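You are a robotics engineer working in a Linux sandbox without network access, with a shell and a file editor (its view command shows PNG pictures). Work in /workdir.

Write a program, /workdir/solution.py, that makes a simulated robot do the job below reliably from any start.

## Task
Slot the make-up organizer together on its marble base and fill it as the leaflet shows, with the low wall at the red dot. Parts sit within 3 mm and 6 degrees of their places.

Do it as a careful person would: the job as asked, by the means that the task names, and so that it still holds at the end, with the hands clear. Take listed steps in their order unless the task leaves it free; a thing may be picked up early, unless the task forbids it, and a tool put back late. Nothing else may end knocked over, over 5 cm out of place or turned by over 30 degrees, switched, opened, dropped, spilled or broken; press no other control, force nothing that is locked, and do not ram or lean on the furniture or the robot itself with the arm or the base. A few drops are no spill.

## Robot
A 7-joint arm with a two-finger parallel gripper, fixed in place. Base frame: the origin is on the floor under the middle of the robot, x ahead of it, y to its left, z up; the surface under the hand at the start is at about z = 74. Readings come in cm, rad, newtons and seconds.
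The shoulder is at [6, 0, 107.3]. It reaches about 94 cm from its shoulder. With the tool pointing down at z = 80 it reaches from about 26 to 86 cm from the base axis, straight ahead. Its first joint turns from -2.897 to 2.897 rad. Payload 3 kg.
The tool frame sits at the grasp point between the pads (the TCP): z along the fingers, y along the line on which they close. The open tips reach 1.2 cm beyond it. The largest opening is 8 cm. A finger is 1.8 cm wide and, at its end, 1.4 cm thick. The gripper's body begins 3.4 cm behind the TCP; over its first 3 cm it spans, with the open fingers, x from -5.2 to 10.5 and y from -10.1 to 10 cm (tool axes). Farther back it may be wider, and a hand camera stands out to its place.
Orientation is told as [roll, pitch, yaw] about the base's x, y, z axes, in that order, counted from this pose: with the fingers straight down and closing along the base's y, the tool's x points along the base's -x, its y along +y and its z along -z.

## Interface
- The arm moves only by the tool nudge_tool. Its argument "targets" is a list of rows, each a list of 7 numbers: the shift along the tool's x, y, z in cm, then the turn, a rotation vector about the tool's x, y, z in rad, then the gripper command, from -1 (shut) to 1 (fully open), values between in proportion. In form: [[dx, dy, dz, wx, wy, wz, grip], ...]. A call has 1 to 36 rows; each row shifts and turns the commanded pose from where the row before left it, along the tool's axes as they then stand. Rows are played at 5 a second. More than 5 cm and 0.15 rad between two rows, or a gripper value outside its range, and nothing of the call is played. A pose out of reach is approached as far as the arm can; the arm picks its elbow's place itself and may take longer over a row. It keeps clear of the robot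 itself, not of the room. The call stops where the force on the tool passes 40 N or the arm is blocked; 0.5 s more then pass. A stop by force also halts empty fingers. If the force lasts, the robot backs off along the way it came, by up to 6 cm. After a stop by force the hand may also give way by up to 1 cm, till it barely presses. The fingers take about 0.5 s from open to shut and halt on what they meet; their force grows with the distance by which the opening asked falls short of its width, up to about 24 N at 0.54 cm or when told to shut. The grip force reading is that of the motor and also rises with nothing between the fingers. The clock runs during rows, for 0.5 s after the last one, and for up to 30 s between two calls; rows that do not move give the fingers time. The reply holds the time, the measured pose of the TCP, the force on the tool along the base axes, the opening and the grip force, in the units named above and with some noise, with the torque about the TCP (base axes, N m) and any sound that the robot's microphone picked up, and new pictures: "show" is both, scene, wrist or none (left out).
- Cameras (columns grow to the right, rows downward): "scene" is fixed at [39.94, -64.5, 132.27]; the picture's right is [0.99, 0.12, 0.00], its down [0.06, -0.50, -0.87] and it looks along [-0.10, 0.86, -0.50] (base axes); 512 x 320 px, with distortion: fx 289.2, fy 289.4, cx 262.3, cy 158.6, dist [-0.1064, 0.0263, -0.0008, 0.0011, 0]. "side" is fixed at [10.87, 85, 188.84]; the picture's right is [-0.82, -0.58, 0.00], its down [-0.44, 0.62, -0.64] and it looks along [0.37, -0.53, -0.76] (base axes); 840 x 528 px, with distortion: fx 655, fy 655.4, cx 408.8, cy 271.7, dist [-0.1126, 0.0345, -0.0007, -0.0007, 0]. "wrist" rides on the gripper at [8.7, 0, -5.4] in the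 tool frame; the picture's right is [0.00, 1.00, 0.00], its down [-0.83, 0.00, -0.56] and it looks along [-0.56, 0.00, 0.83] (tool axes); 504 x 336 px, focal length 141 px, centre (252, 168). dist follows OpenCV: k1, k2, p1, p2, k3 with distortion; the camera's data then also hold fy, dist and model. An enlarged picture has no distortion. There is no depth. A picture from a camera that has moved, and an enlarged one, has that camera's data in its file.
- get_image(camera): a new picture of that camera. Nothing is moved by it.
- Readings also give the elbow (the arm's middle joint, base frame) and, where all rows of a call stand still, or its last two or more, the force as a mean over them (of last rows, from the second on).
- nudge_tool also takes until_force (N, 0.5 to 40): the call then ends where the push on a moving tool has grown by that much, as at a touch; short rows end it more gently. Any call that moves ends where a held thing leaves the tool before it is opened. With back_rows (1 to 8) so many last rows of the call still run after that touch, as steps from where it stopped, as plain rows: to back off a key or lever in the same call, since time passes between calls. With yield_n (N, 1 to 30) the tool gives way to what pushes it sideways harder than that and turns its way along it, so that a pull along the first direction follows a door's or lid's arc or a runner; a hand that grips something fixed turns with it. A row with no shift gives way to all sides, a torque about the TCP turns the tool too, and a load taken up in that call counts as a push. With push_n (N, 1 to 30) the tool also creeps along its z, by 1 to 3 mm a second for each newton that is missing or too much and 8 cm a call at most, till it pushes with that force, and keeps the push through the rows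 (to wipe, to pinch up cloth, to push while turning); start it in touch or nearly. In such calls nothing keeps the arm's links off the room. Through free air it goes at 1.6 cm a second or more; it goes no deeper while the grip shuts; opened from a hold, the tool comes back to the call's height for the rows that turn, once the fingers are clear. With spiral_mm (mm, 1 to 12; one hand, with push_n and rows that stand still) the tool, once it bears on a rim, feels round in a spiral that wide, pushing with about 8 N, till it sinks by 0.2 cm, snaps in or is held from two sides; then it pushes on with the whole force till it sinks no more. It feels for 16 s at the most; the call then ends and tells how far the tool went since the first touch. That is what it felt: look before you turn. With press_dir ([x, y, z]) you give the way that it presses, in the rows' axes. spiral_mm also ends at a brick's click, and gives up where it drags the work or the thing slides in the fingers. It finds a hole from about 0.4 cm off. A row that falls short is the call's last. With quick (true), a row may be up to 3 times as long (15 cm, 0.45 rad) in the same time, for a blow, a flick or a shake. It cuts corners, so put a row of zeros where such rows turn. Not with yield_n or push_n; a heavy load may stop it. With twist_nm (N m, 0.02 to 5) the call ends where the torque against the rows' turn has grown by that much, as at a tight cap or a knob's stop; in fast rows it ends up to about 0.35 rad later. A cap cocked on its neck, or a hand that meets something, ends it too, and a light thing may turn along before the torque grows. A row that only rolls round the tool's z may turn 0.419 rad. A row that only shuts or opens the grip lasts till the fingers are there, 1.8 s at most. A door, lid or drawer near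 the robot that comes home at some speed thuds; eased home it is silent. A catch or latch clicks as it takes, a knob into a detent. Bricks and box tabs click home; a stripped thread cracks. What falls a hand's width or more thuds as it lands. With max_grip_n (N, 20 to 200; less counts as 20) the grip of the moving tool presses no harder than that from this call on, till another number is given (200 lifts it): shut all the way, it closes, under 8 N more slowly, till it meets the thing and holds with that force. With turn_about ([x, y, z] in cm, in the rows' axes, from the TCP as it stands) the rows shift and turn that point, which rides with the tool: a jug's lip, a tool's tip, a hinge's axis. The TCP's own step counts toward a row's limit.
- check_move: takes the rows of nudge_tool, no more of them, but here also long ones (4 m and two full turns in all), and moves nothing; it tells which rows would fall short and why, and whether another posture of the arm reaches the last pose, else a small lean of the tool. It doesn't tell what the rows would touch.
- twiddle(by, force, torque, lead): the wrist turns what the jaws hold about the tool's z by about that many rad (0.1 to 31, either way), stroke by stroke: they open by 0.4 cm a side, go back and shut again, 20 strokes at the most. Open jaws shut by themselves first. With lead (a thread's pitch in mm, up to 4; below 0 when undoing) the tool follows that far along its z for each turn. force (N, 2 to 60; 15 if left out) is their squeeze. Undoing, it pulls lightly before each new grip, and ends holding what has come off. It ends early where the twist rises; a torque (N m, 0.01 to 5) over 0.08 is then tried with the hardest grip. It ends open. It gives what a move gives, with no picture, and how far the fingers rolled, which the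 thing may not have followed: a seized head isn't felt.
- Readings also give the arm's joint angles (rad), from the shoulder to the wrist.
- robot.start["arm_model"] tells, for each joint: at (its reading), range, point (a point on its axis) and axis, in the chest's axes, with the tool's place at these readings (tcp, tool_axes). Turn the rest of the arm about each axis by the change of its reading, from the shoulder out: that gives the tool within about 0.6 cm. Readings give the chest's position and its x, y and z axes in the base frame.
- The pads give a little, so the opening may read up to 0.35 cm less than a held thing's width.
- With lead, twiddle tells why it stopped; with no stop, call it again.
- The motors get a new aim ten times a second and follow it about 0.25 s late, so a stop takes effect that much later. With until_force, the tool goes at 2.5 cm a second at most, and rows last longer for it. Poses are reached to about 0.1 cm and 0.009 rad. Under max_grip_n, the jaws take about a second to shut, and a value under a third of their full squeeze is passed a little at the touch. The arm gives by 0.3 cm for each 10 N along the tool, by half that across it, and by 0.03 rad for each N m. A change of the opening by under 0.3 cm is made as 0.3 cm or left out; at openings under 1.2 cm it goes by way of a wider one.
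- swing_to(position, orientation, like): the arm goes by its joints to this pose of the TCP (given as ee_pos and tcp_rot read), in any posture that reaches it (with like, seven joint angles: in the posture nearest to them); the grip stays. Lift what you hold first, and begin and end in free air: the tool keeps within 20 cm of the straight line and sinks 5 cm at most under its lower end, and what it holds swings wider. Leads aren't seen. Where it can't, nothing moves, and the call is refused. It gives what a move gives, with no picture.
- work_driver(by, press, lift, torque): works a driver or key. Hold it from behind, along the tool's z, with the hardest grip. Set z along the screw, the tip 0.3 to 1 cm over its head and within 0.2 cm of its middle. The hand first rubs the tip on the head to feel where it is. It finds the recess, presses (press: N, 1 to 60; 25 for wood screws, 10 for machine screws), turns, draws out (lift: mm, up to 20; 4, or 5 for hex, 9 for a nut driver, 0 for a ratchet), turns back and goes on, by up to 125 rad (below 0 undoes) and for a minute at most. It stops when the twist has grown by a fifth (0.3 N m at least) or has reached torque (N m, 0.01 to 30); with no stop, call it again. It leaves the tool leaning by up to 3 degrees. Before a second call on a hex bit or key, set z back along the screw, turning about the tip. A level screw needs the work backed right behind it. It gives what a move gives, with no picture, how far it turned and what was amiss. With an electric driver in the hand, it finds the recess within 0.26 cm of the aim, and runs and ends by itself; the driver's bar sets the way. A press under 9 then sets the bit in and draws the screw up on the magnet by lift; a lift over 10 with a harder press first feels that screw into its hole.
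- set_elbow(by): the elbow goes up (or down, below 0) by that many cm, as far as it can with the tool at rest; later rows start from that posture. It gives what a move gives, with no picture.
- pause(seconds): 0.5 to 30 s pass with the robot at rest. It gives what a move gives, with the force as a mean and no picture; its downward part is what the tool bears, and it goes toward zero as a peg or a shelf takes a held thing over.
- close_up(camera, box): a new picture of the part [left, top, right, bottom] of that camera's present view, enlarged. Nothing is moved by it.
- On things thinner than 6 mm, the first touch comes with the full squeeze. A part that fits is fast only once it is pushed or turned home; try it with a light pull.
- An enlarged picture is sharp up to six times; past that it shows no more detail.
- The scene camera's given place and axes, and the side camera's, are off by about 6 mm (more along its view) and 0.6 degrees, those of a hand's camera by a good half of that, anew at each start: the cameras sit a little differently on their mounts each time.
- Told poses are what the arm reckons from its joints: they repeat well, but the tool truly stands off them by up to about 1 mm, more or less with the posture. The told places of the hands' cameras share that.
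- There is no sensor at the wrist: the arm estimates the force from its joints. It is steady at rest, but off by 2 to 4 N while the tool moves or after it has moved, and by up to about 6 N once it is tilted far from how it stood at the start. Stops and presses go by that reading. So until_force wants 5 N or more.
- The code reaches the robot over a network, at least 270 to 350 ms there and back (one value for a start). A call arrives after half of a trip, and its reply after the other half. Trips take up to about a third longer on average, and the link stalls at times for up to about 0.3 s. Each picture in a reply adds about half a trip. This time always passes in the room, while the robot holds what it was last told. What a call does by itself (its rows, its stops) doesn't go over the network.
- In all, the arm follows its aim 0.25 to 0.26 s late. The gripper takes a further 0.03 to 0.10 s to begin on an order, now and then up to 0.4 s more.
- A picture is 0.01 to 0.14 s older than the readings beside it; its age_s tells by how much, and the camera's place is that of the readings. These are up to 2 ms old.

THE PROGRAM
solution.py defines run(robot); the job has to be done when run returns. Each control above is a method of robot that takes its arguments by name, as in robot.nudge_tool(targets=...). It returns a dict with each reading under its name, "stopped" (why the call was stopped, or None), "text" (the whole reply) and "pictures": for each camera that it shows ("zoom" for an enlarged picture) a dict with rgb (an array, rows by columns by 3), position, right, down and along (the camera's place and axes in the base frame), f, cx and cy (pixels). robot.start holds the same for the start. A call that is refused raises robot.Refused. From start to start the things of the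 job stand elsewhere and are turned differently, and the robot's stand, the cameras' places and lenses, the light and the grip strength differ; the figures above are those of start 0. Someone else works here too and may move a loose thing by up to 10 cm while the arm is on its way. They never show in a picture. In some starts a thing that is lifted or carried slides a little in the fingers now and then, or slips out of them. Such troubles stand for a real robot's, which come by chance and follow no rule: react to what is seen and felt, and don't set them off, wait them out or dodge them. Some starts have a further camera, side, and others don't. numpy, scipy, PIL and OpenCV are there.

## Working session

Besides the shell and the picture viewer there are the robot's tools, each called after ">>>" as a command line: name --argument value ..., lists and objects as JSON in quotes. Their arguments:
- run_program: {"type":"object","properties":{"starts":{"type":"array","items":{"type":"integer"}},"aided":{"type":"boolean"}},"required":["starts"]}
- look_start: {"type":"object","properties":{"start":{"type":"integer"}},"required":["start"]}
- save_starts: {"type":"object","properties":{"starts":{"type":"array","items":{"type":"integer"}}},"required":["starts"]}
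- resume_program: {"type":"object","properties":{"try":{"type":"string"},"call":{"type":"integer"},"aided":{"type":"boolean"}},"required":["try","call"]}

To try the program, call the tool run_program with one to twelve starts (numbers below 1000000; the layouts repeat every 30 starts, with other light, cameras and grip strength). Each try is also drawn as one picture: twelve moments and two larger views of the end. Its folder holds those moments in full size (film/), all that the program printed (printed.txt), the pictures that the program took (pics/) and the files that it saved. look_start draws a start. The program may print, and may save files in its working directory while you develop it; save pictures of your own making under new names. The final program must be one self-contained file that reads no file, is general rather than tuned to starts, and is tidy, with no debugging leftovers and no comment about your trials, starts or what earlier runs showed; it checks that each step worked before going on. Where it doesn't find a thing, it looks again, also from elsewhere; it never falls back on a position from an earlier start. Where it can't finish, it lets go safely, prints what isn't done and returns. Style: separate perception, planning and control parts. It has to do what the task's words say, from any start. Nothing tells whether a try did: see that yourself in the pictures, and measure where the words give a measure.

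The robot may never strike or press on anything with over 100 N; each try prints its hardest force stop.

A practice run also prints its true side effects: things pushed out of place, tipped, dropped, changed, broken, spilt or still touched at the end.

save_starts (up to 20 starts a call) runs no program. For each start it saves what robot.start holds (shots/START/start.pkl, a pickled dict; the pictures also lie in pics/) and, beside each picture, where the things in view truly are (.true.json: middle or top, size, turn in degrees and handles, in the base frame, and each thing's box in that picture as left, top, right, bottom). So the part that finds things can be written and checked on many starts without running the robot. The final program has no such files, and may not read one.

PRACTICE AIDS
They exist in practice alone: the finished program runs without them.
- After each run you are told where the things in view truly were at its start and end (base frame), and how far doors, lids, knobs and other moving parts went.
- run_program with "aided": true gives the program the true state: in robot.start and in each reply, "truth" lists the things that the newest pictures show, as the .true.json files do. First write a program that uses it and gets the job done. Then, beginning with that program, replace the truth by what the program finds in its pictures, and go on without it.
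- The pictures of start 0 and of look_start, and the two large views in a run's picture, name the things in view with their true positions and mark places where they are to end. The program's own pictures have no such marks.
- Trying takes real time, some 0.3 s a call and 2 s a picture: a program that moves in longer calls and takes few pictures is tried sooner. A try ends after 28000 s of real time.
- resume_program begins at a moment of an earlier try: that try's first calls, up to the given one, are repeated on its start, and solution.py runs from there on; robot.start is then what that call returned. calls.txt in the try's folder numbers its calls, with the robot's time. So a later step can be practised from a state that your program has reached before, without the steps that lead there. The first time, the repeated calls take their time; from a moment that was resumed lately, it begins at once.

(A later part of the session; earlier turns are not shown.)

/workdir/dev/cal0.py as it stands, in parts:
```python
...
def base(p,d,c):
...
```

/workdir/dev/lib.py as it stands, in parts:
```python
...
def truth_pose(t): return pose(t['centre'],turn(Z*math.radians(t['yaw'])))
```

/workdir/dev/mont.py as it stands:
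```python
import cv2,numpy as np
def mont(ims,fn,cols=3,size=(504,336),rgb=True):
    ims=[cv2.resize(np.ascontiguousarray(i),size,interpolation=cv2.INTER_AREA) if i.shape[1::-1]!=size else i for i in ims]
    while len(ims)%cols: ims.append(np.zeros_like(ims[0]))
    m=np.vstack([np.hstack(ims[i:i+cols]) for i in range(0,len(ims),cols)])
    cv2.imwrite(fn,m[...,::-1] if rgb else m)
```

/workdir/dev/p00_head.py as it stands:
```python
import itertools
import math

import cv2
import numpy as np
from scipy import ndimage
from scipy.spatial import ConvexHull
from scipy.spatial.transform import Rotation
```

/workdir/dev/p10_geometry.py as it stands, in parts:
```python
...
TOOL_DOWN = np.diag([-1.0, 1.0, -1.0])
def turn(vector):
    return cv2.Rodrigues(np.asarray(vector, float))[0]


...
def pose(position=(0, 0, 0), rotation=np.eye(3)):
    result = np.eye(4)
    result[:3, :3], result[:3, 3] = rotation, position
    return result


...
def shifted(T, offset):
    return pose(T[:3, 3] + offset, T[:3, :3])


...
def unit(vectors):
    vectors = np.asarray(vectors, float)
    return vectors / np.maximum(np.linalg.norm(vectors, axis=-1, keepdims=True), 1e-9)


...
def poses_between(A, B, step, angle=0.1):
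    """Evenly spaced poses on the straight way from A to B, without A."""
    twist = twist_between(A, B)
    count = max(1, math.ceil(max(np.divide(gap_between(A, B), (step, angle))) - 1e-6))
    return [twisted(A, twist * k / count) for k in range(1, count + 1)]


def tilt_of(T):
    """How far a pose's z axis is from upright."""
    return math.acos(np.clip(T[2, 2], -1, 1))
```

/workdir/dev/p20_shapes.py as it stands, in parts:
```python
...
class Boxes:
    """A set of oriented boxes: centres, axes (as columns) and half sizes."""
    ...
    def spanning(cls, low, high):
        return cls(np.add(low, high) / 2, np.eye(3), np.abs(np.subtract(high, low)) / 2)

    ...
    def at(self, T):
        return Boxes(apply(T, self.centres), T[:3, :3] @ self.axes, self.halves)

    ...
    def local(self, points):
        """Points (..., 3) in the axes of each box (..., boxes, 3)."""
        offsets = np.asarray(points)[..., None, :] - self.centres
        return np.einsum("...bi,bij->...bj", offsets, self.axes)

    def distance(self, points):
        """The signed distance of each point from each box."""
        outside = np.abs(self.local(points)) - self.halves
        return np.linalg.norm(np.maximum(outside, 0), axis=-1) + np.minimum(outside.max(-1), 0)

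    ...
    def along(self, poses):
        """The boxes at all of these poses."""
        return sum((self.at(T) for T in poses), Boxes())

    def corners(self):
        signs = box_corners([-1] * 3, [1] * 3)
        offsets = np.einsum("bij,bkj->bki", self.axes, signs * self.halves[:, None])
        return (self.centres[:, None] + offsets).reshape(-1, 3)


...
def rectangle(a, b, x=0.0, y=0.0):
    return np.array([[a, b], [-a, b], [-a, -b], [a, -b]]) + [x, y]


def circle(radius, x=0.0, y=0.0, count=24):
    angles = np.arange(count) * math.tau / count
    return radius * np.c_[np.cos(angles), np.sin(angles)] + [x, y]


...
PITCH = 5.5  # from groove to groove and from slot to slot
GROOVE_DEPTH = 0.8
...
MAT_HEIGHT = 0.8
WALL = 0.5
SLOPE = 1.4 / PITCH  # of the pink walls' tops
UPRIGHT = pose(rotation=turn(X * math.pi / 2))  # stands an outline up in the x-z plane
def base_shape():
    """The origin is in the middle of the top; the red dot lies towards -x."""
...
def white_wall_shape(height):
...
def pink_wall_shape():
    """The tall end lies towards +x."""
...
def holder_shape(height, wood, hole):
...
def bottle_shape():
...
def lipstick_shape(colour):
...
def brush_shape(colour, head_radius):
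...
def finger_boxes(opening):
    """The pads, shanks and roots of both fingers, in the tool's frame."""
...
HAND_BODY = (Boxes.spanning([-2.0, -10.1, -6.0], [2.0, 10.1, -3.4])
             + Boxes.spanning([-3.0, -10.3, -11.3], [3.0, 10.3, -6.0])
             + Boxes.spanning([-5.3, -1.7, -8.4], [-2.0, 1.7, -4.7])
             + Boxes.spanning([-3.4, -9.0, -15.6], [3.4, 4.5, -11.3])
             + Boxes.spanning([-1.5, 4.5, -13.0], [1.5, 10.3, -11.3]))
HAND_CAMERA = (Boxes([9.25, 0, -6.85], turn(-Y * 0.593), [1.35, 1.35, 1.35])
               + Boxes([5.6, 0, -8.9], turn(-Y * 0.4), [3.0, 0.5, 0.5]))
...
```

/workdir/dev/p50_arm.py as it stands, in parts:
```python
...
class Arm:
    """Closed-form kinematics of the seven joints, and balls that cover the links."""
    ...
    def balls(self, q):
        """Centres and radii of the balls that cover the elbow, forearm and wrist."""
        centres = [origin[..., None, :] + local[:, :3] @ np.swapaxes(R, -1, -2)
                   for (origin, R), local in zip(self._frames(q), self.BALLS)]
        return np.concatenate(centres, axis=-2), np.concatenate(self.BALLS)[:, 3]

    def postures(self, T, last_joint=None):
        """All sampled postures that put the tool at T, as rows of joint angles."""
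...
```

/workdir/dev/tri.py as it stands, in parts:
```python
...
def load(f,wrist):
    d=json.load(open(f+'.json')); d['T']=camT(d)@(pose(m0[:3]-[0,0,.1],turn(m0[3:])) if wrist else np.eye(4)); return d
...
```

View /workdir/pics/a.png

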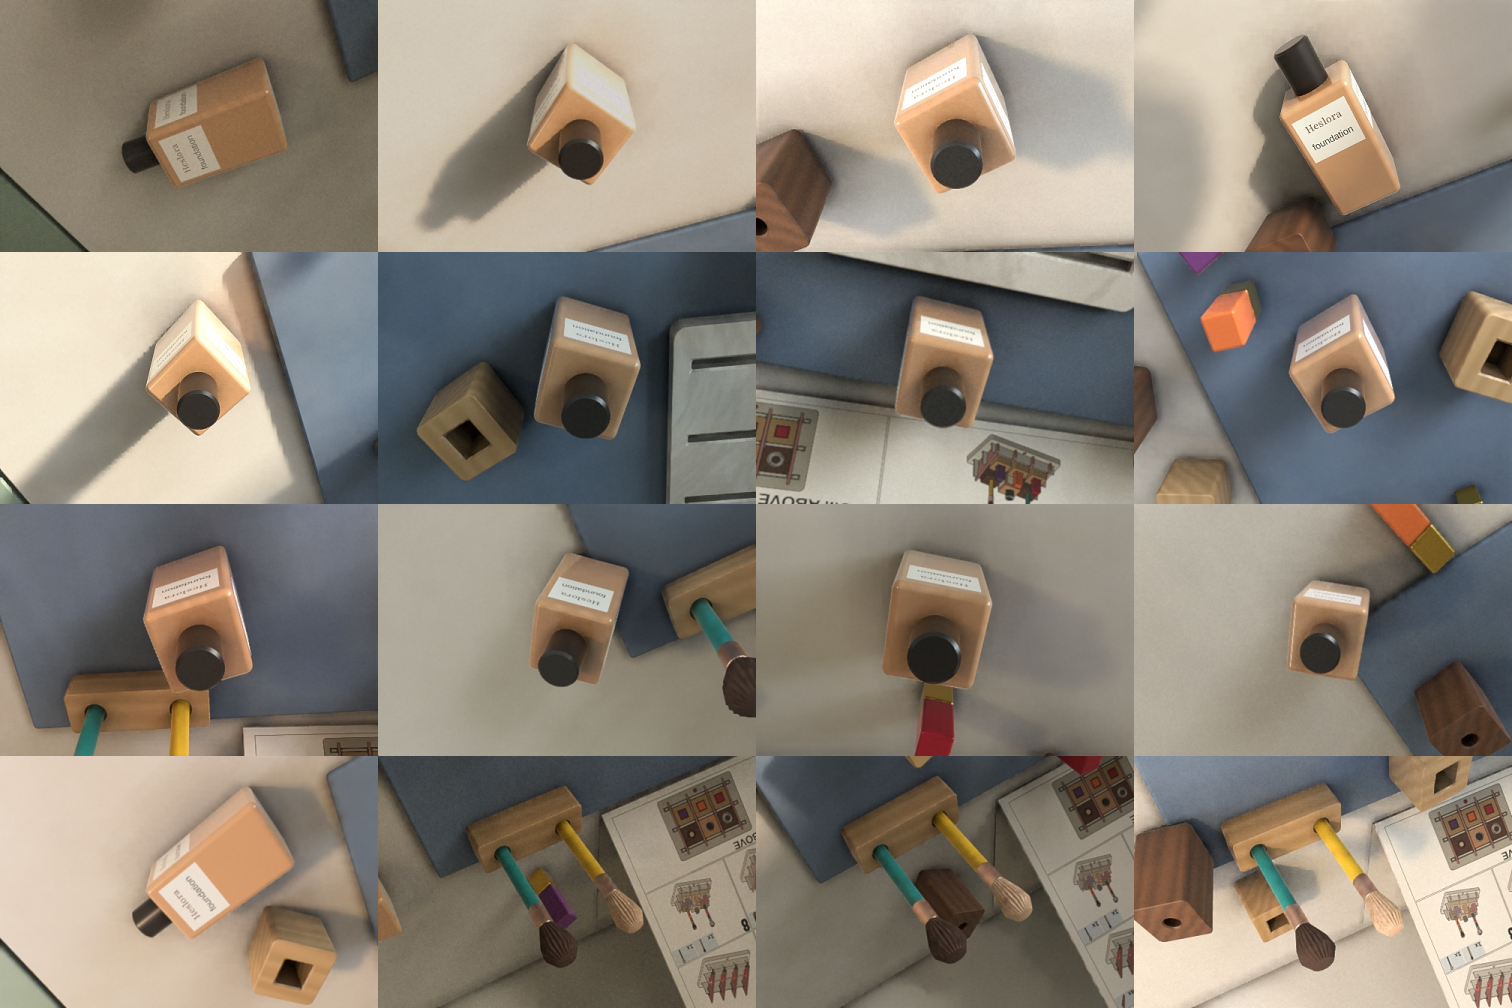

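```bash
cd /workdir/dev; cat > p25_kit.py <<'E'
# ======================================================================================
# The kit: sorts of parts, ways to hold them, and the leaflet's steps
# ======================================================================================

@dataclass
class Grasp:
    tool: np.ndarray  # the tool's pose in the part's frame
    width: float
    cost: float


class Kind:
    """A sort of part. Each spot to hold it by is a closing axis, a pad centre, a width, a cost."""

    def __init__(self, name, shape, turns, spots):
        self.name, self.shape, self.height = name, shape, shape.size[2]
        self.symmetries = [pose(rotation=turn(Z * math.tau * k / turns)) for k in range(turns)]
        self.grasps = []
        for (axis, pad, width, cost), roll in itertools.product(spots, range(48)):
            ahead = turn(axis * roll * math.tau / 48) @ (X if axis[2] else -Z)
            tool = pose(pad - 0.3 * ahead, np.c_[np.cross(axis, ahead), axis, ahead])
            if (HAND_BODY + HAND_CAMERA).at(tool).gap(shape.boxes) > 0.35:
                self.grasps.append(Grasp(tool, width, cost))


def white_wall(name, height):
    spots = [(Y, np.array([x, 0, height / 2 - depth]), WALL, 0.12 * abs(x) + cost)
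             for x in (0, 4.2, -4.2, 5.5, -5.5, 6.8, -6.8, 8.3, -8.3)
             for depth, cost in ((1.0, 0), (0.5, 0.5))]
    return Kind(name, white_wall_shape(height), 2, spots)


def pink_wall():
    spots = [(axis, np.array([x, 0, 1.3 + x * SLOPE - 1.1]), WALL, 0.15 * abs(x - 1))
             for axis in (Y, -Y) for x in (-2.75, 2.2, 2.75)]
    return Kind("pink wall", pink_wall_shape(), 1, spots)


def block(name, shape, levels):
    """A square part; levels are the heights of the pads over its middle, with their costs."""
    half = shape.size[0] / 2
    sideways = [(0, 0)] + [(sign * (half - 0.9), 0.8) for sign in (1, -1) if half > 2]
    return Kind(name, shape, 4, [(Y, np.array([x, 0, z]), 2 * half, cost + extra)
                                 for z, cost in levels for x, extra in sideways])


def lipstick(colour):
    return block(f"{colour} lipstick", lipstick_shape(colour), [(2.6, 0), (1.6, 0.2), (0, 1)])


def brush(colour, head_radius):
    spots = [(Y, Z * z, 1.2, cost) for z, cost in ((3.0, 0), (1.0, 0.3), (-1.0, 1))]
    return Kind(f"{colour} brush", brush_shape(colour, head_radius), 24, spots)


@dataclass
class Step:
    kind: Kind
    seat: np.ndarray  # the part's pose in the base's frame
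    depth: float  # how far the part goes down from where it first engages


def leaflet_steps():
    """The steps in the leaflet's order. Seen from the red dot, +y is to the left."""
    def step(kind, x, y, foot, depth, yaw=0.0):
        return Step(kind, pose([x, y, foot + kind.height / 2], turn(Z * yaw)), depth)

    pink = pink_wall()
    dark = block("dark holder", holder_shape(7.4, "dark", circle(0.72)),
                 [(2.9, 0), (3.3, 0.5), (1.8, 0.1), (0.5, 0.5), (-2.4, 1)])
    pale = block("pale holder", holder_shape(5.4, "pale", rectangle(1.12, 1.12)),
                 [(2.0, 0), (2.4, 0.6), (1.0, 0.1), (-1.4, 1)])
    bottle = block("bottle", bottle_shape(), [(2.3, 0), (1.0, 0.3), (-1.0, 0.6)])
    bottle.grasps += Kind("cap", bottle.shape, 4, [(Y, Z * 4.3, 2.4, 0.6)]).grasps
    back, front = PITCH / 2, -PITCH / 2
    steps = [step(white_wall(name, height), x, 0, -GROOVE_DEPTH, GROOVE_DEPTH, math.pi / 2)
             for name, height, x in (("tall wall", 6.6, PITCH), ("medium wall", 5.2, 0),
                                     ("low wall", 3.8, -PITCH))]
    steps += [step(pink, 0, y * PITCH, 0, 5.8) for y in (-1.5, -0.5, 0.5, 1.5)]
    steps += [step(kind, back, y, 0, 5.8) for kind, y in ((dark, PITCH), (dark, -PITCH), (bottle, 0))]
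    steps += [step(pale, front, y, 0, 4.4) for y in (PITCH, -PITCH, 0)]
    steps += [step(lipstick(colour), front, y, pale.height - LIPSTICK_HOLE, LIPSTICK_HOLE)
              for colour, y in (("red", PITCH), ("orange", 0), ("purple", -PITCH))]
    steps += [step(kind, back, y, dark.height - BRUSH_HOLE, BRUSH_HOLE)
              for kind, y in ((brush("teal", 1.4), PITCH), (brush("yellow", 1.1), -PITCH))]
    return steps


class Part:
    def __init__(self, kind, T):
        self.kind, self.pose = kind, T
        self.step = None  # the step that it serves, once it is in the organizer

    @property
    def boxes(self):
        return self.kind.shape.boxes.at(self.pose)


class Scene:
    """What is known of the table: the base, the things that stay, and the parts."""

    def __init__(self, table):
        self.table = table
        self.base_shape, self.base = base_shape(), None
        self.fixtures = {"table": Boxes.spanning([20, -150, table - 5], [150, 150, table])}
        self.parts = []

    def obstacles(self, *without):
        boxes = sum(self.fixtures.values(), Boxes())
        if self.base is not None:
            boxes += self.base_shape.boxes.at(self.base)
        return sum((part.boxes for part in self.parts if part not in without), boxes)

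    def floor(self, points):
        """The height of the table or the mat under each point."""
        mat = self.fixtures["mat"]
        on_mat = (np.abs(mat.local(points)[..., 0, :2]) < mat.halves[0, :2]).all(-1)
        return self.table + MAT_HEIGHT * on_mat
E
sed -i 's/^WALL = 0.5$/WALL = 0.5\nLIPSTICK_HOLE = 3.5\nBRUSH_HOLE = 5.0/' p20_shapes.py
sed -i 's/^import math$/import math\nfrom dataclasses import dataclass/' p00_head.py
cat > p60_plan.py <<'E'
# ======================================================================================
# Planning: grasps, places and ways between them
# ======================================================================================

@dataclass
class Dock:
    """A pose at which a part is taken or left, and the ways there with and without it."""
    tool: np.ndarray
    bare: np.ndarray
    laden: np.ndarray
    posture: np.ndarray
    opening: float
    cost: float
    goal: "Goal"


@dataclass
class Goal:
    """A pose of a part, the way up that frees it, and from how high it may be let go."""
    pose: np.ndarray
    lift: float = 2.5
    drop: float = 0.0
    cost: float = 0.0


def shortfall(gap, wanted):
    """A cost that grows as a gap gets smaller than wanted."""
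    return np.maximum(0, 1 - gap / wanted) ** 2


class Planner:
    STEEPEST = math.radians(72)

    def __init__(self, arm, scene):
        self.arm, self.scene = arm, scene

    def arm_gaps(self, postures, obstacles):
        centres, radii = self.arm.balls(postures)
        tops = obstacles.corners()[:, 2].reshape(-1, 8).max(1)
        tall = tops > (centres[..., 2] - radii).min() - 4
        if not tall.any():
            return np.full(len(postures), 4.0)
        boxes = Boxes(obstacles.centres[tall], obstacles.axes[tall], obstacles.halves[tall])
        return (boxes.distance(centres).min(-1) - radii).min(-1)

    def posture(self, T, obstacles, near=None, pull=0.0):
        """The most comfortable posture for a pose that keeps the arm clear, and its cost."""
        Q = self.arm.postures(T)
        slack = np.minimum(Q - self.arm.low, self.arm.high - Q)
        bend = Q[:, 3] - self.arm.straight
        cost = (0.5 * Q[:, 2] ** 2 + 0.15 * Q[:, 4] ** 2 + 3 * shortfall(slack, 0.45).sum(1)
                + 6 * shortfall(bend, 0.8))
        if near is not None:
            cost += pull * ((Q - near) ** 2).sum(1)
        order = [i for i in np.argsort(cost) if slack[i].min() > 0.07 and bend[i] > 0.22][:40]
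        if not order:
            return None, np.inf
        gaps = self.arm_gaps(Q[order], obstacles)
        cost = np.where(gaps > 0.8, cost[order] + 5 * shortfall(gaps, 4), np.inf)
        return (Q[order][cost.argmin()] if np.isfinite(cost.min()) else None), cost.min()

    def follows(self, T, posture, obstacles):
        """Whether the arm gets from a posture to a pose nearby without a flip."""
        q, _ = self.posture(T, obstacles, posture, 8)
        return q is not None and np.abs(q - posture).max() < 0.8

    @staticmethod
    def crowding(poses, opening, obstacles):
        """The cost of the hand's nearness to the obstacles at these poses."""
        fingers = finger_boxes(opening).along(poses).gap(obstacles, 0.8)
        if fingers < 0.1:
            return np.inf
        body = (HAND_BODY + HAND_CAMERA).along(poses).gap(obstacles, 1.6)
        return np.inf if body < 0.35 else 2 * shortfall(fingers, 0.8) + 3 * shortfall(body, 1.6)

    def dock(self, part, grasp, goal, obstacles, gaps):
        """The best way to have the hand at a part's pose; gaps are those beside the open pads."""
        tool = shifted(goal.pose, Z * goal.drop) @ grasp.tool
        laden = shifted(tool, Z * (goal.lift - goal.drop))
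        if not np.isfinite(self.crowding([tool], grasp.width + 2 * gaps[-1], obstacles)):
            return None
        posture, cost = self.posture(tool, obstacles)
        if posture is None or not self.follows(laden, posture, obstacles):
            return None
        cost += self.crowding(poses_between(tool, laden, 1.0), grasp.width, obstacles)
        own = part.kind.shape.boxes.at(goal.pose)
        best = None
        for (rank, gap), (extra, way) in itertools.product(
                enumerate(gaps), ((0, -tool[:3, 2]), (0.4, unit(Z - tool[:3, 2])), (0.8, Z))):
            if best is not None and best.cost < cost + extra + 0.7 * rank:
                continue
            opening, bare = min(grasp.width + 2 * gap, 8.0), shifted(tool, 7 * way)
            path = [tool] + poses_between(tool, bare, 1.2)
            total = cost + extra + 0.7 * rank + self.crowding(path, opening, obstacles)
            if (total < (best.cost if best else np.inf)
                    and (HAND_BODY + HAND_CAMERA).along(path).gap(own) > 0.3
                    and finger_boxes(opening).at(bare).gap(own) > 0.8
                    and self.follows(bare, posture, obstacles)):
                best = Dock(tool, bare, laden, posture, opening, total, goal)
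        return best

    def options(self, kind, grasp, goals):
        """The goals in all their turns that could suit a grasp, the likeliest first."""
        found = []
        for goal, symmetry in itertools.product(goals, kind.symmetries):
            T = goal.pose @ symmetry
            ahead = T[:3, :3] @ grasp.tool[:3, 2]
            lean = math.acos(np.clip(-ahead[2], -1, 1))
            if lean < self.STEEPEST:
                cost = goal.cost + 2.0 * lean ** 2
                found.append(Goal(T, goal.lift, goal.drop, cost))
        return sorted(found, key=lambda goal: goal.cost)

    def best_dock(self, part, grasp, options, obstacles, gaps, limit=np.inf):
        best = None
        for goal in options:
            if goal.cost >= limit:
                break
            dock = self.dock(part, grasp, goal, obstacles, gaps)
            if dock is not None and dock.cost + goal.cost < limit:
                dock.cost += goal.cost
                best, limit = dock, dock.cost
        return best

    def release(self, part, grasp, goals, limit=np.inf):
        """The best dock at which to leave a part that is held so."""
        return self.best_dock(part, grasp, self.options(part.kind, grasp, goals),
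                              self.scene.obstacles(part), (0.3,), limit)

    def transfer(self, part, goals, lift, ignoring=()):
        """The grasp and the two docks that best bring a part to one of the goals."""
        obstacles = self.scene.obstacles(part, *ignoring)
        gaps = (0.6, 0.35) if part.kind.shape.size[1] == WALL else (1.1, 0.6, 0.35)
        candidates = []
        for grasp in part.kind.grasps:
            here = self.options(part.kind, grasp, [Goal(part.pose, lift)])
            there = here and self.options(part.kind, grasp, goals)
            if there:
                candidates.append((grasp.cost + here[0].cost + there[0].cost, grasp, here, there))
        best, limit = None, np.inf
        for bound, grasp, here, there in sorted(candidates, key=lambda item: item[0]):
            if bound + 0.5 >= limit:
                break
            take = self.best_dock(part, grasp, here, obstacles, gaps,
                                  limit - grasp.cost - there[0].cost)
            leave = take and self.best_dock(part, grasp, there, obstacles, (0.3,),
                                            limit - grasp.cost - take.cost)
            if leave:
                best, limit = (grasp, take, leave), grasp.cost + take.cost + leave.cost
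        return best

    def seat_goals(self, step):
        seat = self.scene.base @ step.seat
        drops = (0, 0.6, 1.0, 1.4, 1.9) if "holder" in step.kind.name else (0,)
        return [Goal(seat, step.depth + 1.2, drop, 1.2 * drop) for drop in drops]

    def free_spots(self, part, count=3):
        """Roomy places on the table or the mat, within easy reach."""
        grid = np.stack(np.meshgrid(np.arange(32, 72, 2.0), np.arange(-40, 60, 2.0), [0]), -1)
        grid = grid.reshape(-1, 3)
        grid[:, 2] = self.scene.floor(grid)
        ring = np.c_[circle(part.kind.shape.size[0] * 0.75 + 1.5, count=8), np.zeros(8)]
        level = (self.scene.floor(grid[:, None] + ring) == grid[:, 2:]).all(1)
        things = self.scene.obstacles(part)
        raised = things.corners()[:, 2].reshape(-1, 8).max(1) > self.scene.table + MAT_HEIGHT + 0.3
        things = Boxes(things.centres[raised], things.axes[raised], things.halves[raised])
        room = things.distance(grid + 2 * Z).min(1)
        cost = (6 * shortfall(room, 15) + (np.hypot(*grid[:, :2].T) - 55) ** 2 / 300
                + np.linalg.norm(grid - part.pose[:3, 3], axis=1) / 60)
        cost[~level | (room < 5.5)] = np.inf
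        spots = []
        while len(spots) < count and np.isfinite(cost.min()):
            spots.append((grid[cost.argmin()], cost.min()))
            cost[np.linalg.norm(grid - spots[-1][0], axis=1) < 10] = np.inf
        return spots

    def rest_goals(self, part, standing):
        """Poses in which a part can be left on the table, to be taken anew."""
        size = part.kind.shape.size
        stance = np.eye(3) if standing else turn(Y * math.pi / 2)
        height = size[2 if standing else 0] / 2
        return [Goal(pose(spot + Z * height, turn(Z * (math.atan2(spot[1], spot[0]) + yaw)) @ stance),
                     cost=cost)
                for spot, cost in self.free_spots(part)
                for yaw in np.arange(2 if standing else 8) * math.pi / 4]
E
cat >> lib.py <<'E'
import json
def site_fixtures(scene,o):
    o=np.array([o[0]-63.6,o[1]-21,0])
    S=lambda a,b: Boxes.spanning(np.add(a,o),np.add(b,o))
    a=math.atan2(15.7,26.2)
    scene.fixtures.update(mat=S([49,-18,74],[80,60.5,74.8]),rack=S([51,37,74.8],[79,58,75.9]),stand=S([74.8,-14,74.8],[78.2,-4,78.2]),
      leaflet=Boxes(np.array([89.85+.3,22.2,87.1])+o,turn(Y*a),[.4,21.3,15.4]),wall=S([103.5,-150,74],[110,150,200]))
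STEPS=None
def steps():
    global STEPS
    if STEPS is None: STEPS=leaflet_steps()
    return STEPS
def kind_of(n):
    K={s.kind.name:s.kind for s in steps()}; w=n.split()
    return K[f'{w[0]} wall' if 'white' in n else 'pink wall' if 'pink' in n else f'{w[0]} holder' if 'holder' in n else 'bottle' if 'bottle' in n else f'{w[1]} lipstick' if 'lipstick' in n else n]
def layout_truth(n):
    th={}
    for f in glob.glob(f'/workdir/shots/{n%30}/pics/*.true.json'):
        d=json.load(open(f))
        for t in (d if isinstance(d,list) else d['things']): th[(t['name'],tuple(t['centre']))]=t
    return list(th.values())
E
python3 - <<'E'
from lib import *
for n in range(30):
    T=layout_truth(n)
    for t in T:
        if t['tilt']>1: print(n,len(T),{k:v for k,v in t.items() if k not in('box','size')})
    if len(T)!=16: print(n,len(T))
E
```

```text
1 16 {'name': 'pale lipstick holder', 'centre': [46.8, -37.4, 77.1], 'yaw': -115.0, 'tilt': 9, 'foot_top_z': [74.0, 80.3]}
2 16 {'name': 'square purple lipstick', 'centre': [48.9, -7.4, 75.0], 'yaw': 107.0, 'tilt': 90, 'foot_top_z': [74.0, 76.0]}
3 16 {'name': 'square orange lipstick', 'centre': [50.5, 0.2, 75.0], 'yaw': 89.0, 'tilt': 90, 'foot_top_z': [74.0, 76.0]}
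4 16 {'name': 'square foundation bottle', 'centre': [46.8, -31.6, 80.1], 'yaw': -42.0, 'tilt': 10, 'foot_top_z': [73.9, 86.2]}
4 16 {'name': 'square orange lipstick', 'centre': [45.1, -23.7, 75.0], 'yaw': -76.0, 'tilt': 90, 'foot_top_z': [74.0, 76.0]}
5 16 {'name': 'dark brush holder', 'centre': [75.8, -21.2, 78.1], 'yaw': 128.0, 'tilt': 8, 'foot_top_z': [74.0, 82.2]}
5 16 {'name': 'square foundation bottle', 'centre': [50.7, -27.6, 76.4], 'yaw': 11.0, 'tilt': 90, 'foot_top_z': [74.0, 78.8]}
6 16 {'name': 'square foundation bottle', 'centre': [82.6, -43.4, 76.4], 'yaw': -95.0, 'tilt': 90, 'foot_top_z': [74.0, 78.8]}
6 16 {'name': 'pale lipstick holder', 'centre': [53.3, -0.7, 77.4], 'yaw': -65.0, 'tilt': 14, 'foot_top_z': [74.0, 80.8]}
7 16 {'name': 'pale lipstick holder', 'centre': [56.6, -30.2, 77.1], 'yaw': 105.0, 'tilt': 10, 'foot_top_z': [74.0, 80.3]}
9 16 {'name': 'square foundation bottle', 'centre': [45.1, -17.2, 76.4], 'yaw': -103.0, 'tilt': 90, 'foot_top_z': [74.0, 78.8]}
10 16 {'name': 'dark brush holder', 'centre': [81.5, -34.5, 78.3], 'yaw': 8.0, 'tilt': 21, 'foot_top_z': [74.0, 82.6]}
11 16 {'name': 'dark brush holder', 'centre': [76.4, -34.5, 78.3], 'yaw': 35.0, 'tilt': 12, 'foot_top_z': [74.0, 82.6]}
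12 16 {'name': 'dark brush holder', 'centre': [47.7, 16.3, 78.2], 'yaw': -5.0, 'tilt': 15, 'foot_top_z': [74.0, 82.5]}
12 16 {'name': 'pale lipstick holder', 'centre': [48.0, -29.8, 77.3], 'yaw': -72.0, 'tilt': 13, 'foot_top_z': [74.0, 80.6]}
13 16 {'name': 'square foundation bottle', 'centre': [53.9, -40.4, 76.4], 'yaw': -63.0, 'tilt': 90, 'foot_top_z': [74.0, 78.8]}
14 16 {'name': 'dark brush holder', 'centre': [52.4, -27.1, 78.2], 'yaw': -89.0, 'tilt': 14, 'foot_top_z': [74.0, 82.3]}
14 16 {'name': 'square foundation bottle', 'centre': [45.2, -20.5, 76.4], 'yaw': 94.0, 'tilt': 90, 'foot_top_z': [74.0, 78.8]}
15 16 {'name': 'pale lipstick holder', 'centre': [47.2, 9.4, 77.2], 'yaw': 28.0, 'tilt': 10, 'foot_top_z': [74.0, 80.4]}
15 16 {'name': 'square red lipstick', 'centre': [48.1, -28.3, 75.0], 'yaw': -174.0, 'tilt': 90, 'foot_top_z': [74.0, 76.0]}
15 16 {'name': 'square purple lipstick', 'centre': [44.6, 19.9, 75.0], 'yaw': -102.0, 'tilt': 90, 'foot_top_z': [74.0, 76.0]}
18 16 {'name': 'dark brush holder', 'centre': [47.6, 18.0, 78.3], 'yaw': -133.0, 'tilt': 11, 'foot_top_z': [74.0, 82.5]}
18 16 {'name': 'square foundation bottle', 'centre': [45.7, -2.4, 79.9], 'yaw': -164.0, 'tilt': 11, 'foot_top_z': [74.0, 85.9]}
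19 16 {'name': 'square orange lipstick', 'centre': [44.5, -8.6, 75.0], 'yaw': -88.0, 'tilt': 90, 'foot_top_z': [74.0, 76.0]}
19 16 {'name': 'square purple lipstick', 'centre': [43.2, -1.3, 75.0], 'yaw': -98.0, 'tilt': 90, 'foot_top_z': [74.0, 76.0]}
21 16 {'name': 'pale lipstick holder', 'centre': [50.9, -29.5, 77.3], 'yaw': 149.0, 'tilt': 11, 'foot_top_z': [74.0, 80.6]}
23 16 {'name': 'dark brush holder', 'centre': [47.1, -16.5, 78.2], 'yaw': -151.0, 'tilt': 10, 'foot_top_z': [74.0, 82.4]}
23 16 {'name': 'pale lipstick holder', 'centre': [47.8, 26.9, 77.2], 'yaw': 88.0, 'tilt': 14, 'foot_top_z': [74.0, 80.4]}
24 16 {'name': 'pale lipstick holder', 'centre': [46.8, -1.5, 77.1], 'yaw': 81.0, 'tilt': 10, 'foot_top_z': [74.0, 80.3]}
25 16 {'name': 'pale lipstick holder', 'centre': [46.7, 15.2, 77.1], 'yaw': 8.0, 'tilt': 10, 'foot_top_z': [74.0, 80.2]}
25 16 {'name': 'square orange lipstick', 'centre': [43.7, -4.4, 75.0], 'yaw': 10.0, 'tilt': 90, 'foot_top_z': [74.0, 76.0]}
26 16 {'name': 'dark brush holder', 'centre': [50.2, -34.9, 78.2], 'yaw': -28.0, 'tilt': 11, 'foot_top_z': [74.0, 82.4]}
26 16 {'name': 'square foundation bottle', 'centre': [73.7, -34.9, 80.1], 'yaw': -127.0, 'tilt': 12, 'foot_top_z': [73.9, 86.3]}
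27 16 {'name': 'dark brush holder', 'centre': [52.3, 15.4, 78.2], 'yaw': 96.0, 'tilt': 12, 'foot_top_z': [74.0, 82.4]}
28 16 {'name': 'pale lipstick holder', 'centre': [81.1, -40.4, 77.1], 'yaw': 97.0, 'tilt': 10, 'foot_top_z': [74.0, 80.2]}
```

```bash
cd /workdir/dev; export OMP_NUM_THREADS=1 OPENBLAS_NUM_THREADS=1; cat >> lib.py <<'E'
def layout_scene(n,rng=np.random.default_rng(0)):
    T=layout_truth(n); low=[t for t in T if 'low' in t['name']][0]['centre']; o=[low[0]-5.3,low[1]-26]
    sc=Scene(74); sc.base=pose([*o,76.6]); site_fixtures(sc,o)
    for t in T:
        P=truth_pose(t)
        if t['tilt']>45: P=P@pose(rotation=turn(Y*math.pi/2) if rng.random()<.5 else turn(X*math.pi/2))
        sc.parts.append(Part(kind_of(t['name']),P))
    sc.parts+=[Part(kind_of('teal brush'),pose([o[0]+12.9,o[1]-33,82.8])),Part(kind_of('yellow brush'),pose([o[0]+12.9,o[1]-27,82.8]))]
    return sc
E
cat > t7.py <<'E'
from lib import *
t=time.time(); steps(); print('kinds',time.time()-t,[len(s.kind.grasps) for s in steps()])
for n in map(int,sys.argv[1:]):
    st=pickle.load(open(f'../shots/{n}/start.pkl','rb')); sc=layout_scene(n); pl=Planner(Arm(st),sc); out=[]; t0=time.time()
    for s in steps():
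        cands=sorted([p for p in sc.parts if p.kind is s.kind and p.step is None],key=lambda p:np.hypot(*p.pose[:2,3]))
        p=cands[0]; lift=1.5+2.5*('brush' in s.kind.name)+1
        r=pl.transfer(p,pl.seat_goals(s),lift); how=''
        if r is None:
            r=pl.transfer(p,pl.rest_goals(p,True),lift); how='R'
        if r is None: out.append(f'{s.kind.name}:FAIL@{p.pose[:3,3].round()}r{np.hypot(*p.pose[:2,3]):.0f}')
        else:
            g,a,b=r; ln=lambda T:round(math.degrees(math.acos(-T[2,2])))
            if len(sys.argv)<3 or how or a.cost>4 or b.cost>4: out.append(f'{s.kind.name}:{how}{a.cost:.1f}/{b.cost:.1f} {ln(a.tool)}/{ln(b.tool)}deg'+(f' {g.tool[:3,3].round(1)} drop{b.goal.drop} cam{b.tool[:2,0].round(1)}\n' if len(sys.argv)<3 else ''))
        p.pose=sc.base@s.seat; p.step=s
    print(n,'%.0fs'%(time.time()-t0),'; '.join(out),flush=True)
E
python3 t7.py 0
```

```text
kinds 3.0183284282684326 [247, 247, 299, 71, 71, 71, 71, 347, 347, 160, 306, 306, 306, 96, 96, 96, 63, 63]
0 22s tall wall:3.4/0.2 15/15deg [-8.4  0.   3.1] drop0 cam[-0. -1.]
; medium wall:0.2/0.3 8/8deg [-8.3  0.   1.9] drop0 cam[-0. -1.]
; low wall:0.7/1.2 0/0deg [-4.2  0.   1.7] drop0 cam[-0. -1.]
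; pink wall:0.2/0.0 0/0deg [2.2 0.  1.1] drop0 cam[1. 0.]
; pink wall:0.2/0.0 0/0deg [2.2 0.  1.1] drop0 cam[1. 0.]
; pink wall:0.2/0.0 0/0deg [2.2 0.  1.1] drop0 cam[1. 0.]
; pink wall:0.0/0.0 0/0deg [2.2 0.  1.1] drop0 cam[1. 0.]
; dark holder:1.4/0.7 30/30deg [0.1 0.  3.6] drop0 cam[ 0.9 -0. ]
; dark holder:0.0/0.4 8/8deg [0.  0.  3.2] drop0 cam[ 1. -0.]
; bottle:1.2/0.3 22/22deg [-0.1  0.   4.6] drop0 cam[ 0.9 -0. ]
; pale holder:0.0/1.0 8/8deg [-0.   0.   2.3] drop0.6 cam[-1.  0.]
; pale holder:0.3/1.0 8/8deg [0.  0.  2.3] drop0.6 cam[ 1. -0.]
; pale holder:FAIL@[92. -7. 77.]r92; red lipstick:0.0/0.0 0/0deg [0.  0.  2.9] drop0 cam[ 1. -0.]
; orange lipstick:0.2/0.1 0/0deg [0.  0.  2.9] drop0 cam[ 1. -0.]
; purple lipstick:0.0/0.1 0/0deg [0.  0.  2.9] drop0 cam[-1.  0.]
; teal brush:1.8/1.8 52/52deg [0.2 0.  3.2] drop0 cam[-0.4  0.4]
; yellow brush:1.8/1.7 52/52deg [0.2 0.  3.2] drop0 cam[-0.4  0.4]
```

```bash
cd /workdir/dev; export OMP_NUM_THREADS=1 OPENBLAS_NUM_THREADS=1; (python3 t7.py $(seq 0 14) > o1.txt &) ; python3 t7.py $(seq 15 29) > o2.txt; sleep 20; cat o1.txt o2.txt | grep -v kinds
```

```text
0 34s pale holder:FAIL@[92. -7. 77.]r92
1 16s dark holder:FAIL@[ 89. -27.  78.]r93
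2 19s tall wall:FAIL@[82. 42. 78.]r92; purple lipstick:FAIL@[49. -7. 75.]r49
3 17s tall wall:FAIL@[82. 47. 78.]r95; orange lipstick:FAIL@[50.  0. 75.]r51
4 16s dark holder:FAIL@[ 90. -26.  78.]r93; orange lipstick:FAIL@[ 45. -24.  75.]r51
5 17s bottle:R1.7/3.0 23/68deg; pale holder:4.9/2.5 8/8deg
6 19s purple lipstick:FAIL@[ 91. -23.  78.]r94
7 26s dark holder:4.2/0.3 22/22deg
8 12s 
9 14s tall wall:FAIL@[82. 42. 78.]r92; pale holder:FAIL@[ 92. -14.  77.]r93
10 11s pale holder:FAIL@[ 91. -27.  77.]r95
11 12s red lipstick:FAIL@[ 88. -25.  78.]r92
12 13s pale holder:FAIL@[ 85. -26.  77.]r89
13 20s dark holder:FAIL@[ 88. -24.  78.]r92
14 10s pale holder:FAIL@[ 92. -24.  77.]r95
15 17s pale holder:FAIL@[ 87. -13.  77.]r88; red lipstick:FAIL@[ 48. -28.  75.]r56; purple lipstick:FAIL@[45. 20. 75.]r49
16 13s pale holder:1.8/5.5 45/45deg; purple lipstick:6.4/3.1 60/60deg
17 22s dark holder:FAIL@[90. -8. 78.]r90
18 16s 
19 15s red lipstick:4.2/0.4 23/23deg; orange lipstick:FAIL@[44. -9. 75.]r45; purple lipstick:FAIL@[43. -1. 75.]r43
20 19s dark holder:FAIL@[ 91. -22.  78.]r93
21 23s dark holder:FAIL@[ 87. -26.  78.]r90; orange lipstick:FAIL@[ 79. -26.  78.]r83
22 26s dark holder:FAIL@[ 89. -28.  78.]r93
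23 16s pale holder:FAIL@[93. -7. 77.]r93
24 16s pale holder:FAIL@[ 86. -19.  77.]r88
25 11s dark holder:FAIL@[94. -4. 78.]r94; orange lipstick:FAIL@[44. -4. 75.]r44
26 15s pale holder:FAIL@[ 84. -18.  77.]r86
27 15s tall wall:FAIL@[82. 42. 78.]r92; pale holder:FAIL@[ 89. -10.  77.]r90
28 15s dark holder:FAIL@[ 89. -29.  78.]r93; pale holder:FAIL@[ 81. -40.  77.]r91
29 19s 
```

```bash
cd /workdir/dev; export OMP_NUM_THREADS=1 OPENBLAS_NUM_THREADS=1; cat > t8.py <<'E'
from lib import *
for n in map(int,sys.argv[1:]):
    st=pickle.load(open(f'../shots/{n}/start.pkl','rb')); sc=layout_scene(n); pl=Planner(Arm(st),sc)
    for p in sc.parts:
        if np.hypot(*p.pose[:2,3])<82 or 'wall' in p.kind.name or 'brush' in p.kind.name: continue
        br=[b for b in sc.parts if 'brush' in b.kind.name]; others=[b for b in sc.parts if b not in br and b is not p]
        res=[]
        for ign in ((),others,br[:1]+others,br[1:]+others,br+others):
            r=pl.transfer(p,pl.rest_goals(p,True)[:2],2.5,ign)
            res.append('-' if r is None else '%.1f@%d'%(r[1].cost,math.degrees(math.acos(-r[1].tool[2,2]))))
            if r is not None and r[1].cost<3: break
        az=math.degrees(math.atan2(p.pose[1,3],p.pose[0,3]-6)); yaw=math.degrees(math.atan2(p.pose[1,0],p.pose[0,0]))
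        if len(res)>1: print(n,p.kind.name,(p.pose[:2,3]-sc.base[:2,3]-[12.9,-30]).round(),'r%.0f'%np.hypot(*p.pose[:2,3]),'off%.0f'%((yaw-az+45)%90-45),res,flush=True)
E
(python3 t8.py $(seq 0 14) > o1.txt &) ; python3 t8.py $(seq 15 29) > o2.txt; sleep 20; cat o1.txt o2.txt
```

```text
0 pale holder [15.  2.] r92 off-17 ['-', '-', '-', '-', '-']
1 dark holder [13.  2.] r93 off-15 ['-', '-', '-', '-', '-']
4 dark holder [13. -2.] r93 off-42 ['-', '-', '-', '-', '3.8@45']
5 pale holder [11.  2.] r88 off36 ['5.3@7', '5.3@7', '2.2@15']
6 bottle [  1. -19.] r93 off25 ['4.1@30', '1.7@45']
6 purple lipstick [10.  1.] r94 off-43 ['-', '-', '-', '-', '-']
7 dark holder [12. -8.] r93 off30 ['4.2@22', '4.2@22', '2.0@30']
9 pale holder [10.  0.] r93 off-31 ['-', '-', '-', '-', '-']
10 pale holder [ 9. -3.] r95 off23 ['-', '-', '-', '-', '3.0@37']
11 red lipstick [12. -1.] r92 off-17 ['-', '-', '-', '-', '-']
12 pale holder [ 9. -2.] r89 off-24 ['-', '-', '6.5@14', '-', '3.2@22']
13 dark holder [12. -0.] r92 off-38 ['-', '-', '-', '-', '2.9@37']
14 pale holder [10.  0.] r95 off13 ['-', '-', '-', '-', '2.8@37']
15 pale holder [11.  1.] r88 off0 ['-', '-', '-', '-', '2.6@37']
16 purple lipstick [ 3. -8.] r91 off-30 ['-', '6.2@52', '2.7@22']
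17 dark holder [13.  1.] r90 off-28 ['-', '-', '6.3@37', '-', '3.3@37']
19 red lipstick [ 3. -7.] r84 off9 ['4.2@22', '4.2@22', '0.6@7']
20 dark holder [9. 2.] r93 off14 ['-', '-', '-', '-', '1.3@30']
21 dark holder [10. -7.] r90 off44 ['-', '-', '1.7@30']
21 orange lipstick [ 2. -7.] r83 off15 ['-', '-', '0.3@0']
22 dark holder [12. -9.] r93 off-37 ['-', '-', '5.4@52', '8.5@30', '2.1@37']
23 pale holder [16.  2.] r93 off19 ['-', '-', '-', '-', '-']
24 pale holder [10.  0.] r88 off-4 ['-', '-', '-', '-', '3.8@45']
25 dark holder [17.  5.] r94 off10 ['-', '-', '-', '-', '-']
26 pale holder [8. 6.] r86 off-38 ['-', '-', '4.8@7', '-', '0.7@15']
27 pale holder [7. 4.] r90 off1 ['-', '-', '-', '-', '0.7@22']
28 dark holder [12.  0.] r93 off32 ['-', '-', '-', '-', '2.4@30']
28 pale holder [  5. -11.] r91 off35 ['-', '-', '1.7@30']
```

```bash
cd /workdir/dev; export OMP_NUM_THREADS=1 OPENBLAS_NUM_THREADS=1; cat > t9.py <<'E'
from lib import *
for n in map(int,sys.argv[1:]):
    st=pickle.load(open(f'../shots/{n}/start.pkl','rb')); sc=layout_scene(n); pl=Planner(Arm(st),sc)
    for p in sc.parts:
        if np.hypot(*p.pose[:2,3])<85 or 'wall' in p.kind.name or 'brush' in p.kind.name or tilt_of(p.pose)>.5: continue
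        br=[b for b in sc.parts if 'brush' in b.kind.name]; others=[b for b in sc.parts if b not in br and b is not p]
        az=math.atan2(p.pose[1,3],p.pose[0,3]-6); yaw=math.atan2(p.pose[1,0],p.pose[0,0]); res=[]
        for ign in (others,br+others):
            ob=sc.obstacles(p,*ign); best=(np.inf,)
            for hd,tl,ln,fl in itertools.product(range(-60,61,10),range(15,66,7),(0,-15,15),(0,1)):
                R=turn(Z*(az+math.radians(hd)))@turn(-Y*math.radians(tl))@TOOL_DOWN@turn(X*math.radians(ln))@turn(Z*math.pi*fl)
                T=pose(p.pose[:3,3]+Z*(p.kind.height/2-.4),R)
                w=7.8 if p.kind.shape.size[0]>3 else 4
                c=pl.crowding([T],w,ob)+ln**2/225
                if c>=best[0]: continue
                q,c2=pl.posture(T,ob)
                if c+c2<best[0]: best=(round(float(c+c2),1),hd,tl,ln,fl,round((math.degrees(az-yaw)+hd+45)%90-45),round(float(pl.arm_gaps(q[None],ob)[0]),1),round(float(q[3]-pl.arm.straight),2))
            res.append(best)
            if best[0]<3: break
        print(n,p.kind.name,(p.pose[:2,3]-sc.base[:2,3]-[12.9,-30]).round(),'r%.0f'%np.hypot(*p.pose[:2,3]),res,flush=True)
E
(python3 t9.py $(seq 0 14) > o1.txt &) ; python3 t9.py $(seq 15 29) > o2.txt; sleep 10; cat o1.txt o2.txt
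```

```text
0 bottle [ 11. -14.] r91 [(0.1, 0, 43, 0, 0, -24, 3.7, 0.78)]
0 pale holder [15.  2.] r92 [(inf,), (0.9, 40, 50, 0, 1, -33, 11.5, 0.52)]
1 dark holder [13.  2.] r93 [(inf,), (1.2, 30, 57, 0, 1, -45, 11.2, 0.51)]
2 dark holder [  3. -15.] r89 [(0.2, 40, 36, 0, 0, 19, 8.0, 0.67)]
4 dark holder [13. -2.] r93 [(inf,), (1.2, 10, 50, 0, 1, -38, 10.7, 0.55)]
5 pale holder [11.  2.] r88 [(3.7, 40, 15, 0, 0, 4, 2.4, 0.42), (0.2, 40, 43, 0, 1, 4, 12.5, 0.75)]
6 purple lipstick [10.  1.] r94 [(inf,), (1.2, 10, 50, 0, 1, -37, 11.9, 0.49)]
7 dark holder [12.  2.] r90 [(4.1, 60, 15, 15, 0, 37, 2.5, 0.5), (0.3, 30, 50, 0, 1, 7, 12.3, 0.72)]
7 dark holder [12. -8.] r93 [(5.0, 20, 29, 0, 0, -10, 1.1, 0.31), (0.3, 0, 50, 0, 1, -30, 5.0, 0.62)]
9 pale holder [10.  0.] r93 [(inf,), (0.8, 10, 43, 0, 1, 41, 11.5, 0.56)]
10 dark holder [ -0. -10.] r89 [(0.1, 40, 36, 0, 0, 7, 7.1, 0.72)]
10 pale holder [ 9. -3.] r95 [(inf,), (3.4, 0, 43, 0, 1, -23, 12.0, 0.33)]
11 red lipstick [12. -1.] r92 [(3.9, 10, 22, 0, 0, 27, 2.0, 0.35), (0.5, 30, 50, 0, 1, -43, 14.1, 0.61)]
12 pale holder [ 9. -2.] r89 [(inf,), (0.1, 10, 36, 0, 1, 34, 12.2, 0.8)]
13 dark holder [12. -0.] r92 [(6.5, 0, 22, -15, 1, 38, 1.3, 0.27), (0.6, 30, 50, 0, 1, -22, 13.3, 0.6)]
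14 pale holder [10.  0.] r95 [(inf,), (4.8, 10, 50, 0, 1, -3, 5.8, 0.3)]
15 pale holder [11.  1.] r88 [(4.8, 30, 15, 0, 1, 30, 1.6, 0.44), (0.2, 40, 43, 0, 1, 40, 13.5, 0.75)]
16 pale holder [ -3. -14.] r87 [(0.0, 30, 29, 0, 0, 24, 8.5, 0.77)]
16 purple lipstick [ 3. -8.] r91 [(2.2, 50, 64, 0, 0, -10, 7.7, 0.51)]
17 dark holder [13.  1.] r90 [(1.9, 40, 22, 0, 0, -22, 3.3, 0.4)]
19 pale holder [  6. -16.] r90 [(0.3, 30, 50, 0, 1, 41, 4.1, 0.71)]
20 dark holder [9. 2.] r93 [(inf,), (0.8, 10, 50, 0, 1, -4, 12.0, 0.55)]
20 orange lipstick [ -3. -13.] r87 [(0.0, 30, 29, 0, 0, -16, 8.6, 0.81)]
21 dark holder [10. -7.] r90 [(3.0, 20, 22, 0, 0, -24, 1.6, 0.47), (0.0, -10, 43, 0, 1, 36, 12.8, 0.79)]
22 dark holder [12. -9.] r93 [(6.0, 10, 36, -15, 0, -43, 1.1, 0.31), (0.5, 0, 50, 0, 1, 37, 4.8, 0.58)]
23 pale holder [16.  2.] r93 [(inf,), (2.0, 40, 57, 0, 1, 21, 11.5, 0.41)]
24 pale holder [10.  0.] r88 [(5.0, 20, 15, 0, 1, 24, 1.3, 0.46), (0.3, 40, 43, 0, 1, 44, 14.0, 0.73)]
25 dark holder [17.  5.] r94 [(inf,), (3.6, 40, 64, 0, 1, 30, 9.6, 0.4)]
26 pale holder [8. 6.] r86 [(inf,), (0.1, 50, 36, 0, 1, -2, 11.3, 0.76)]
27 pale holder [7. 4.] r90 [(inf,), (0.1, 10, 29, 0, 0, 9, 10.5, 0.7)]
27 pale holder [  5. -17.] r92 [(0.5, 20, 43, 0, 0, -20, 3.8, 0.59)]
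28 dark holder [12.  0.] r93 [(inf,), (1.3, 30, 57, 0, 1, -2, 12.8, 0.49)]
28 pale holder [  5. -11.] r91 [(3.4, 50, 64, 0, 1, 15, 8.1, 0.44), (0.1, 10, 43, 0, 0, -25, 16.4, 0.71)]
```

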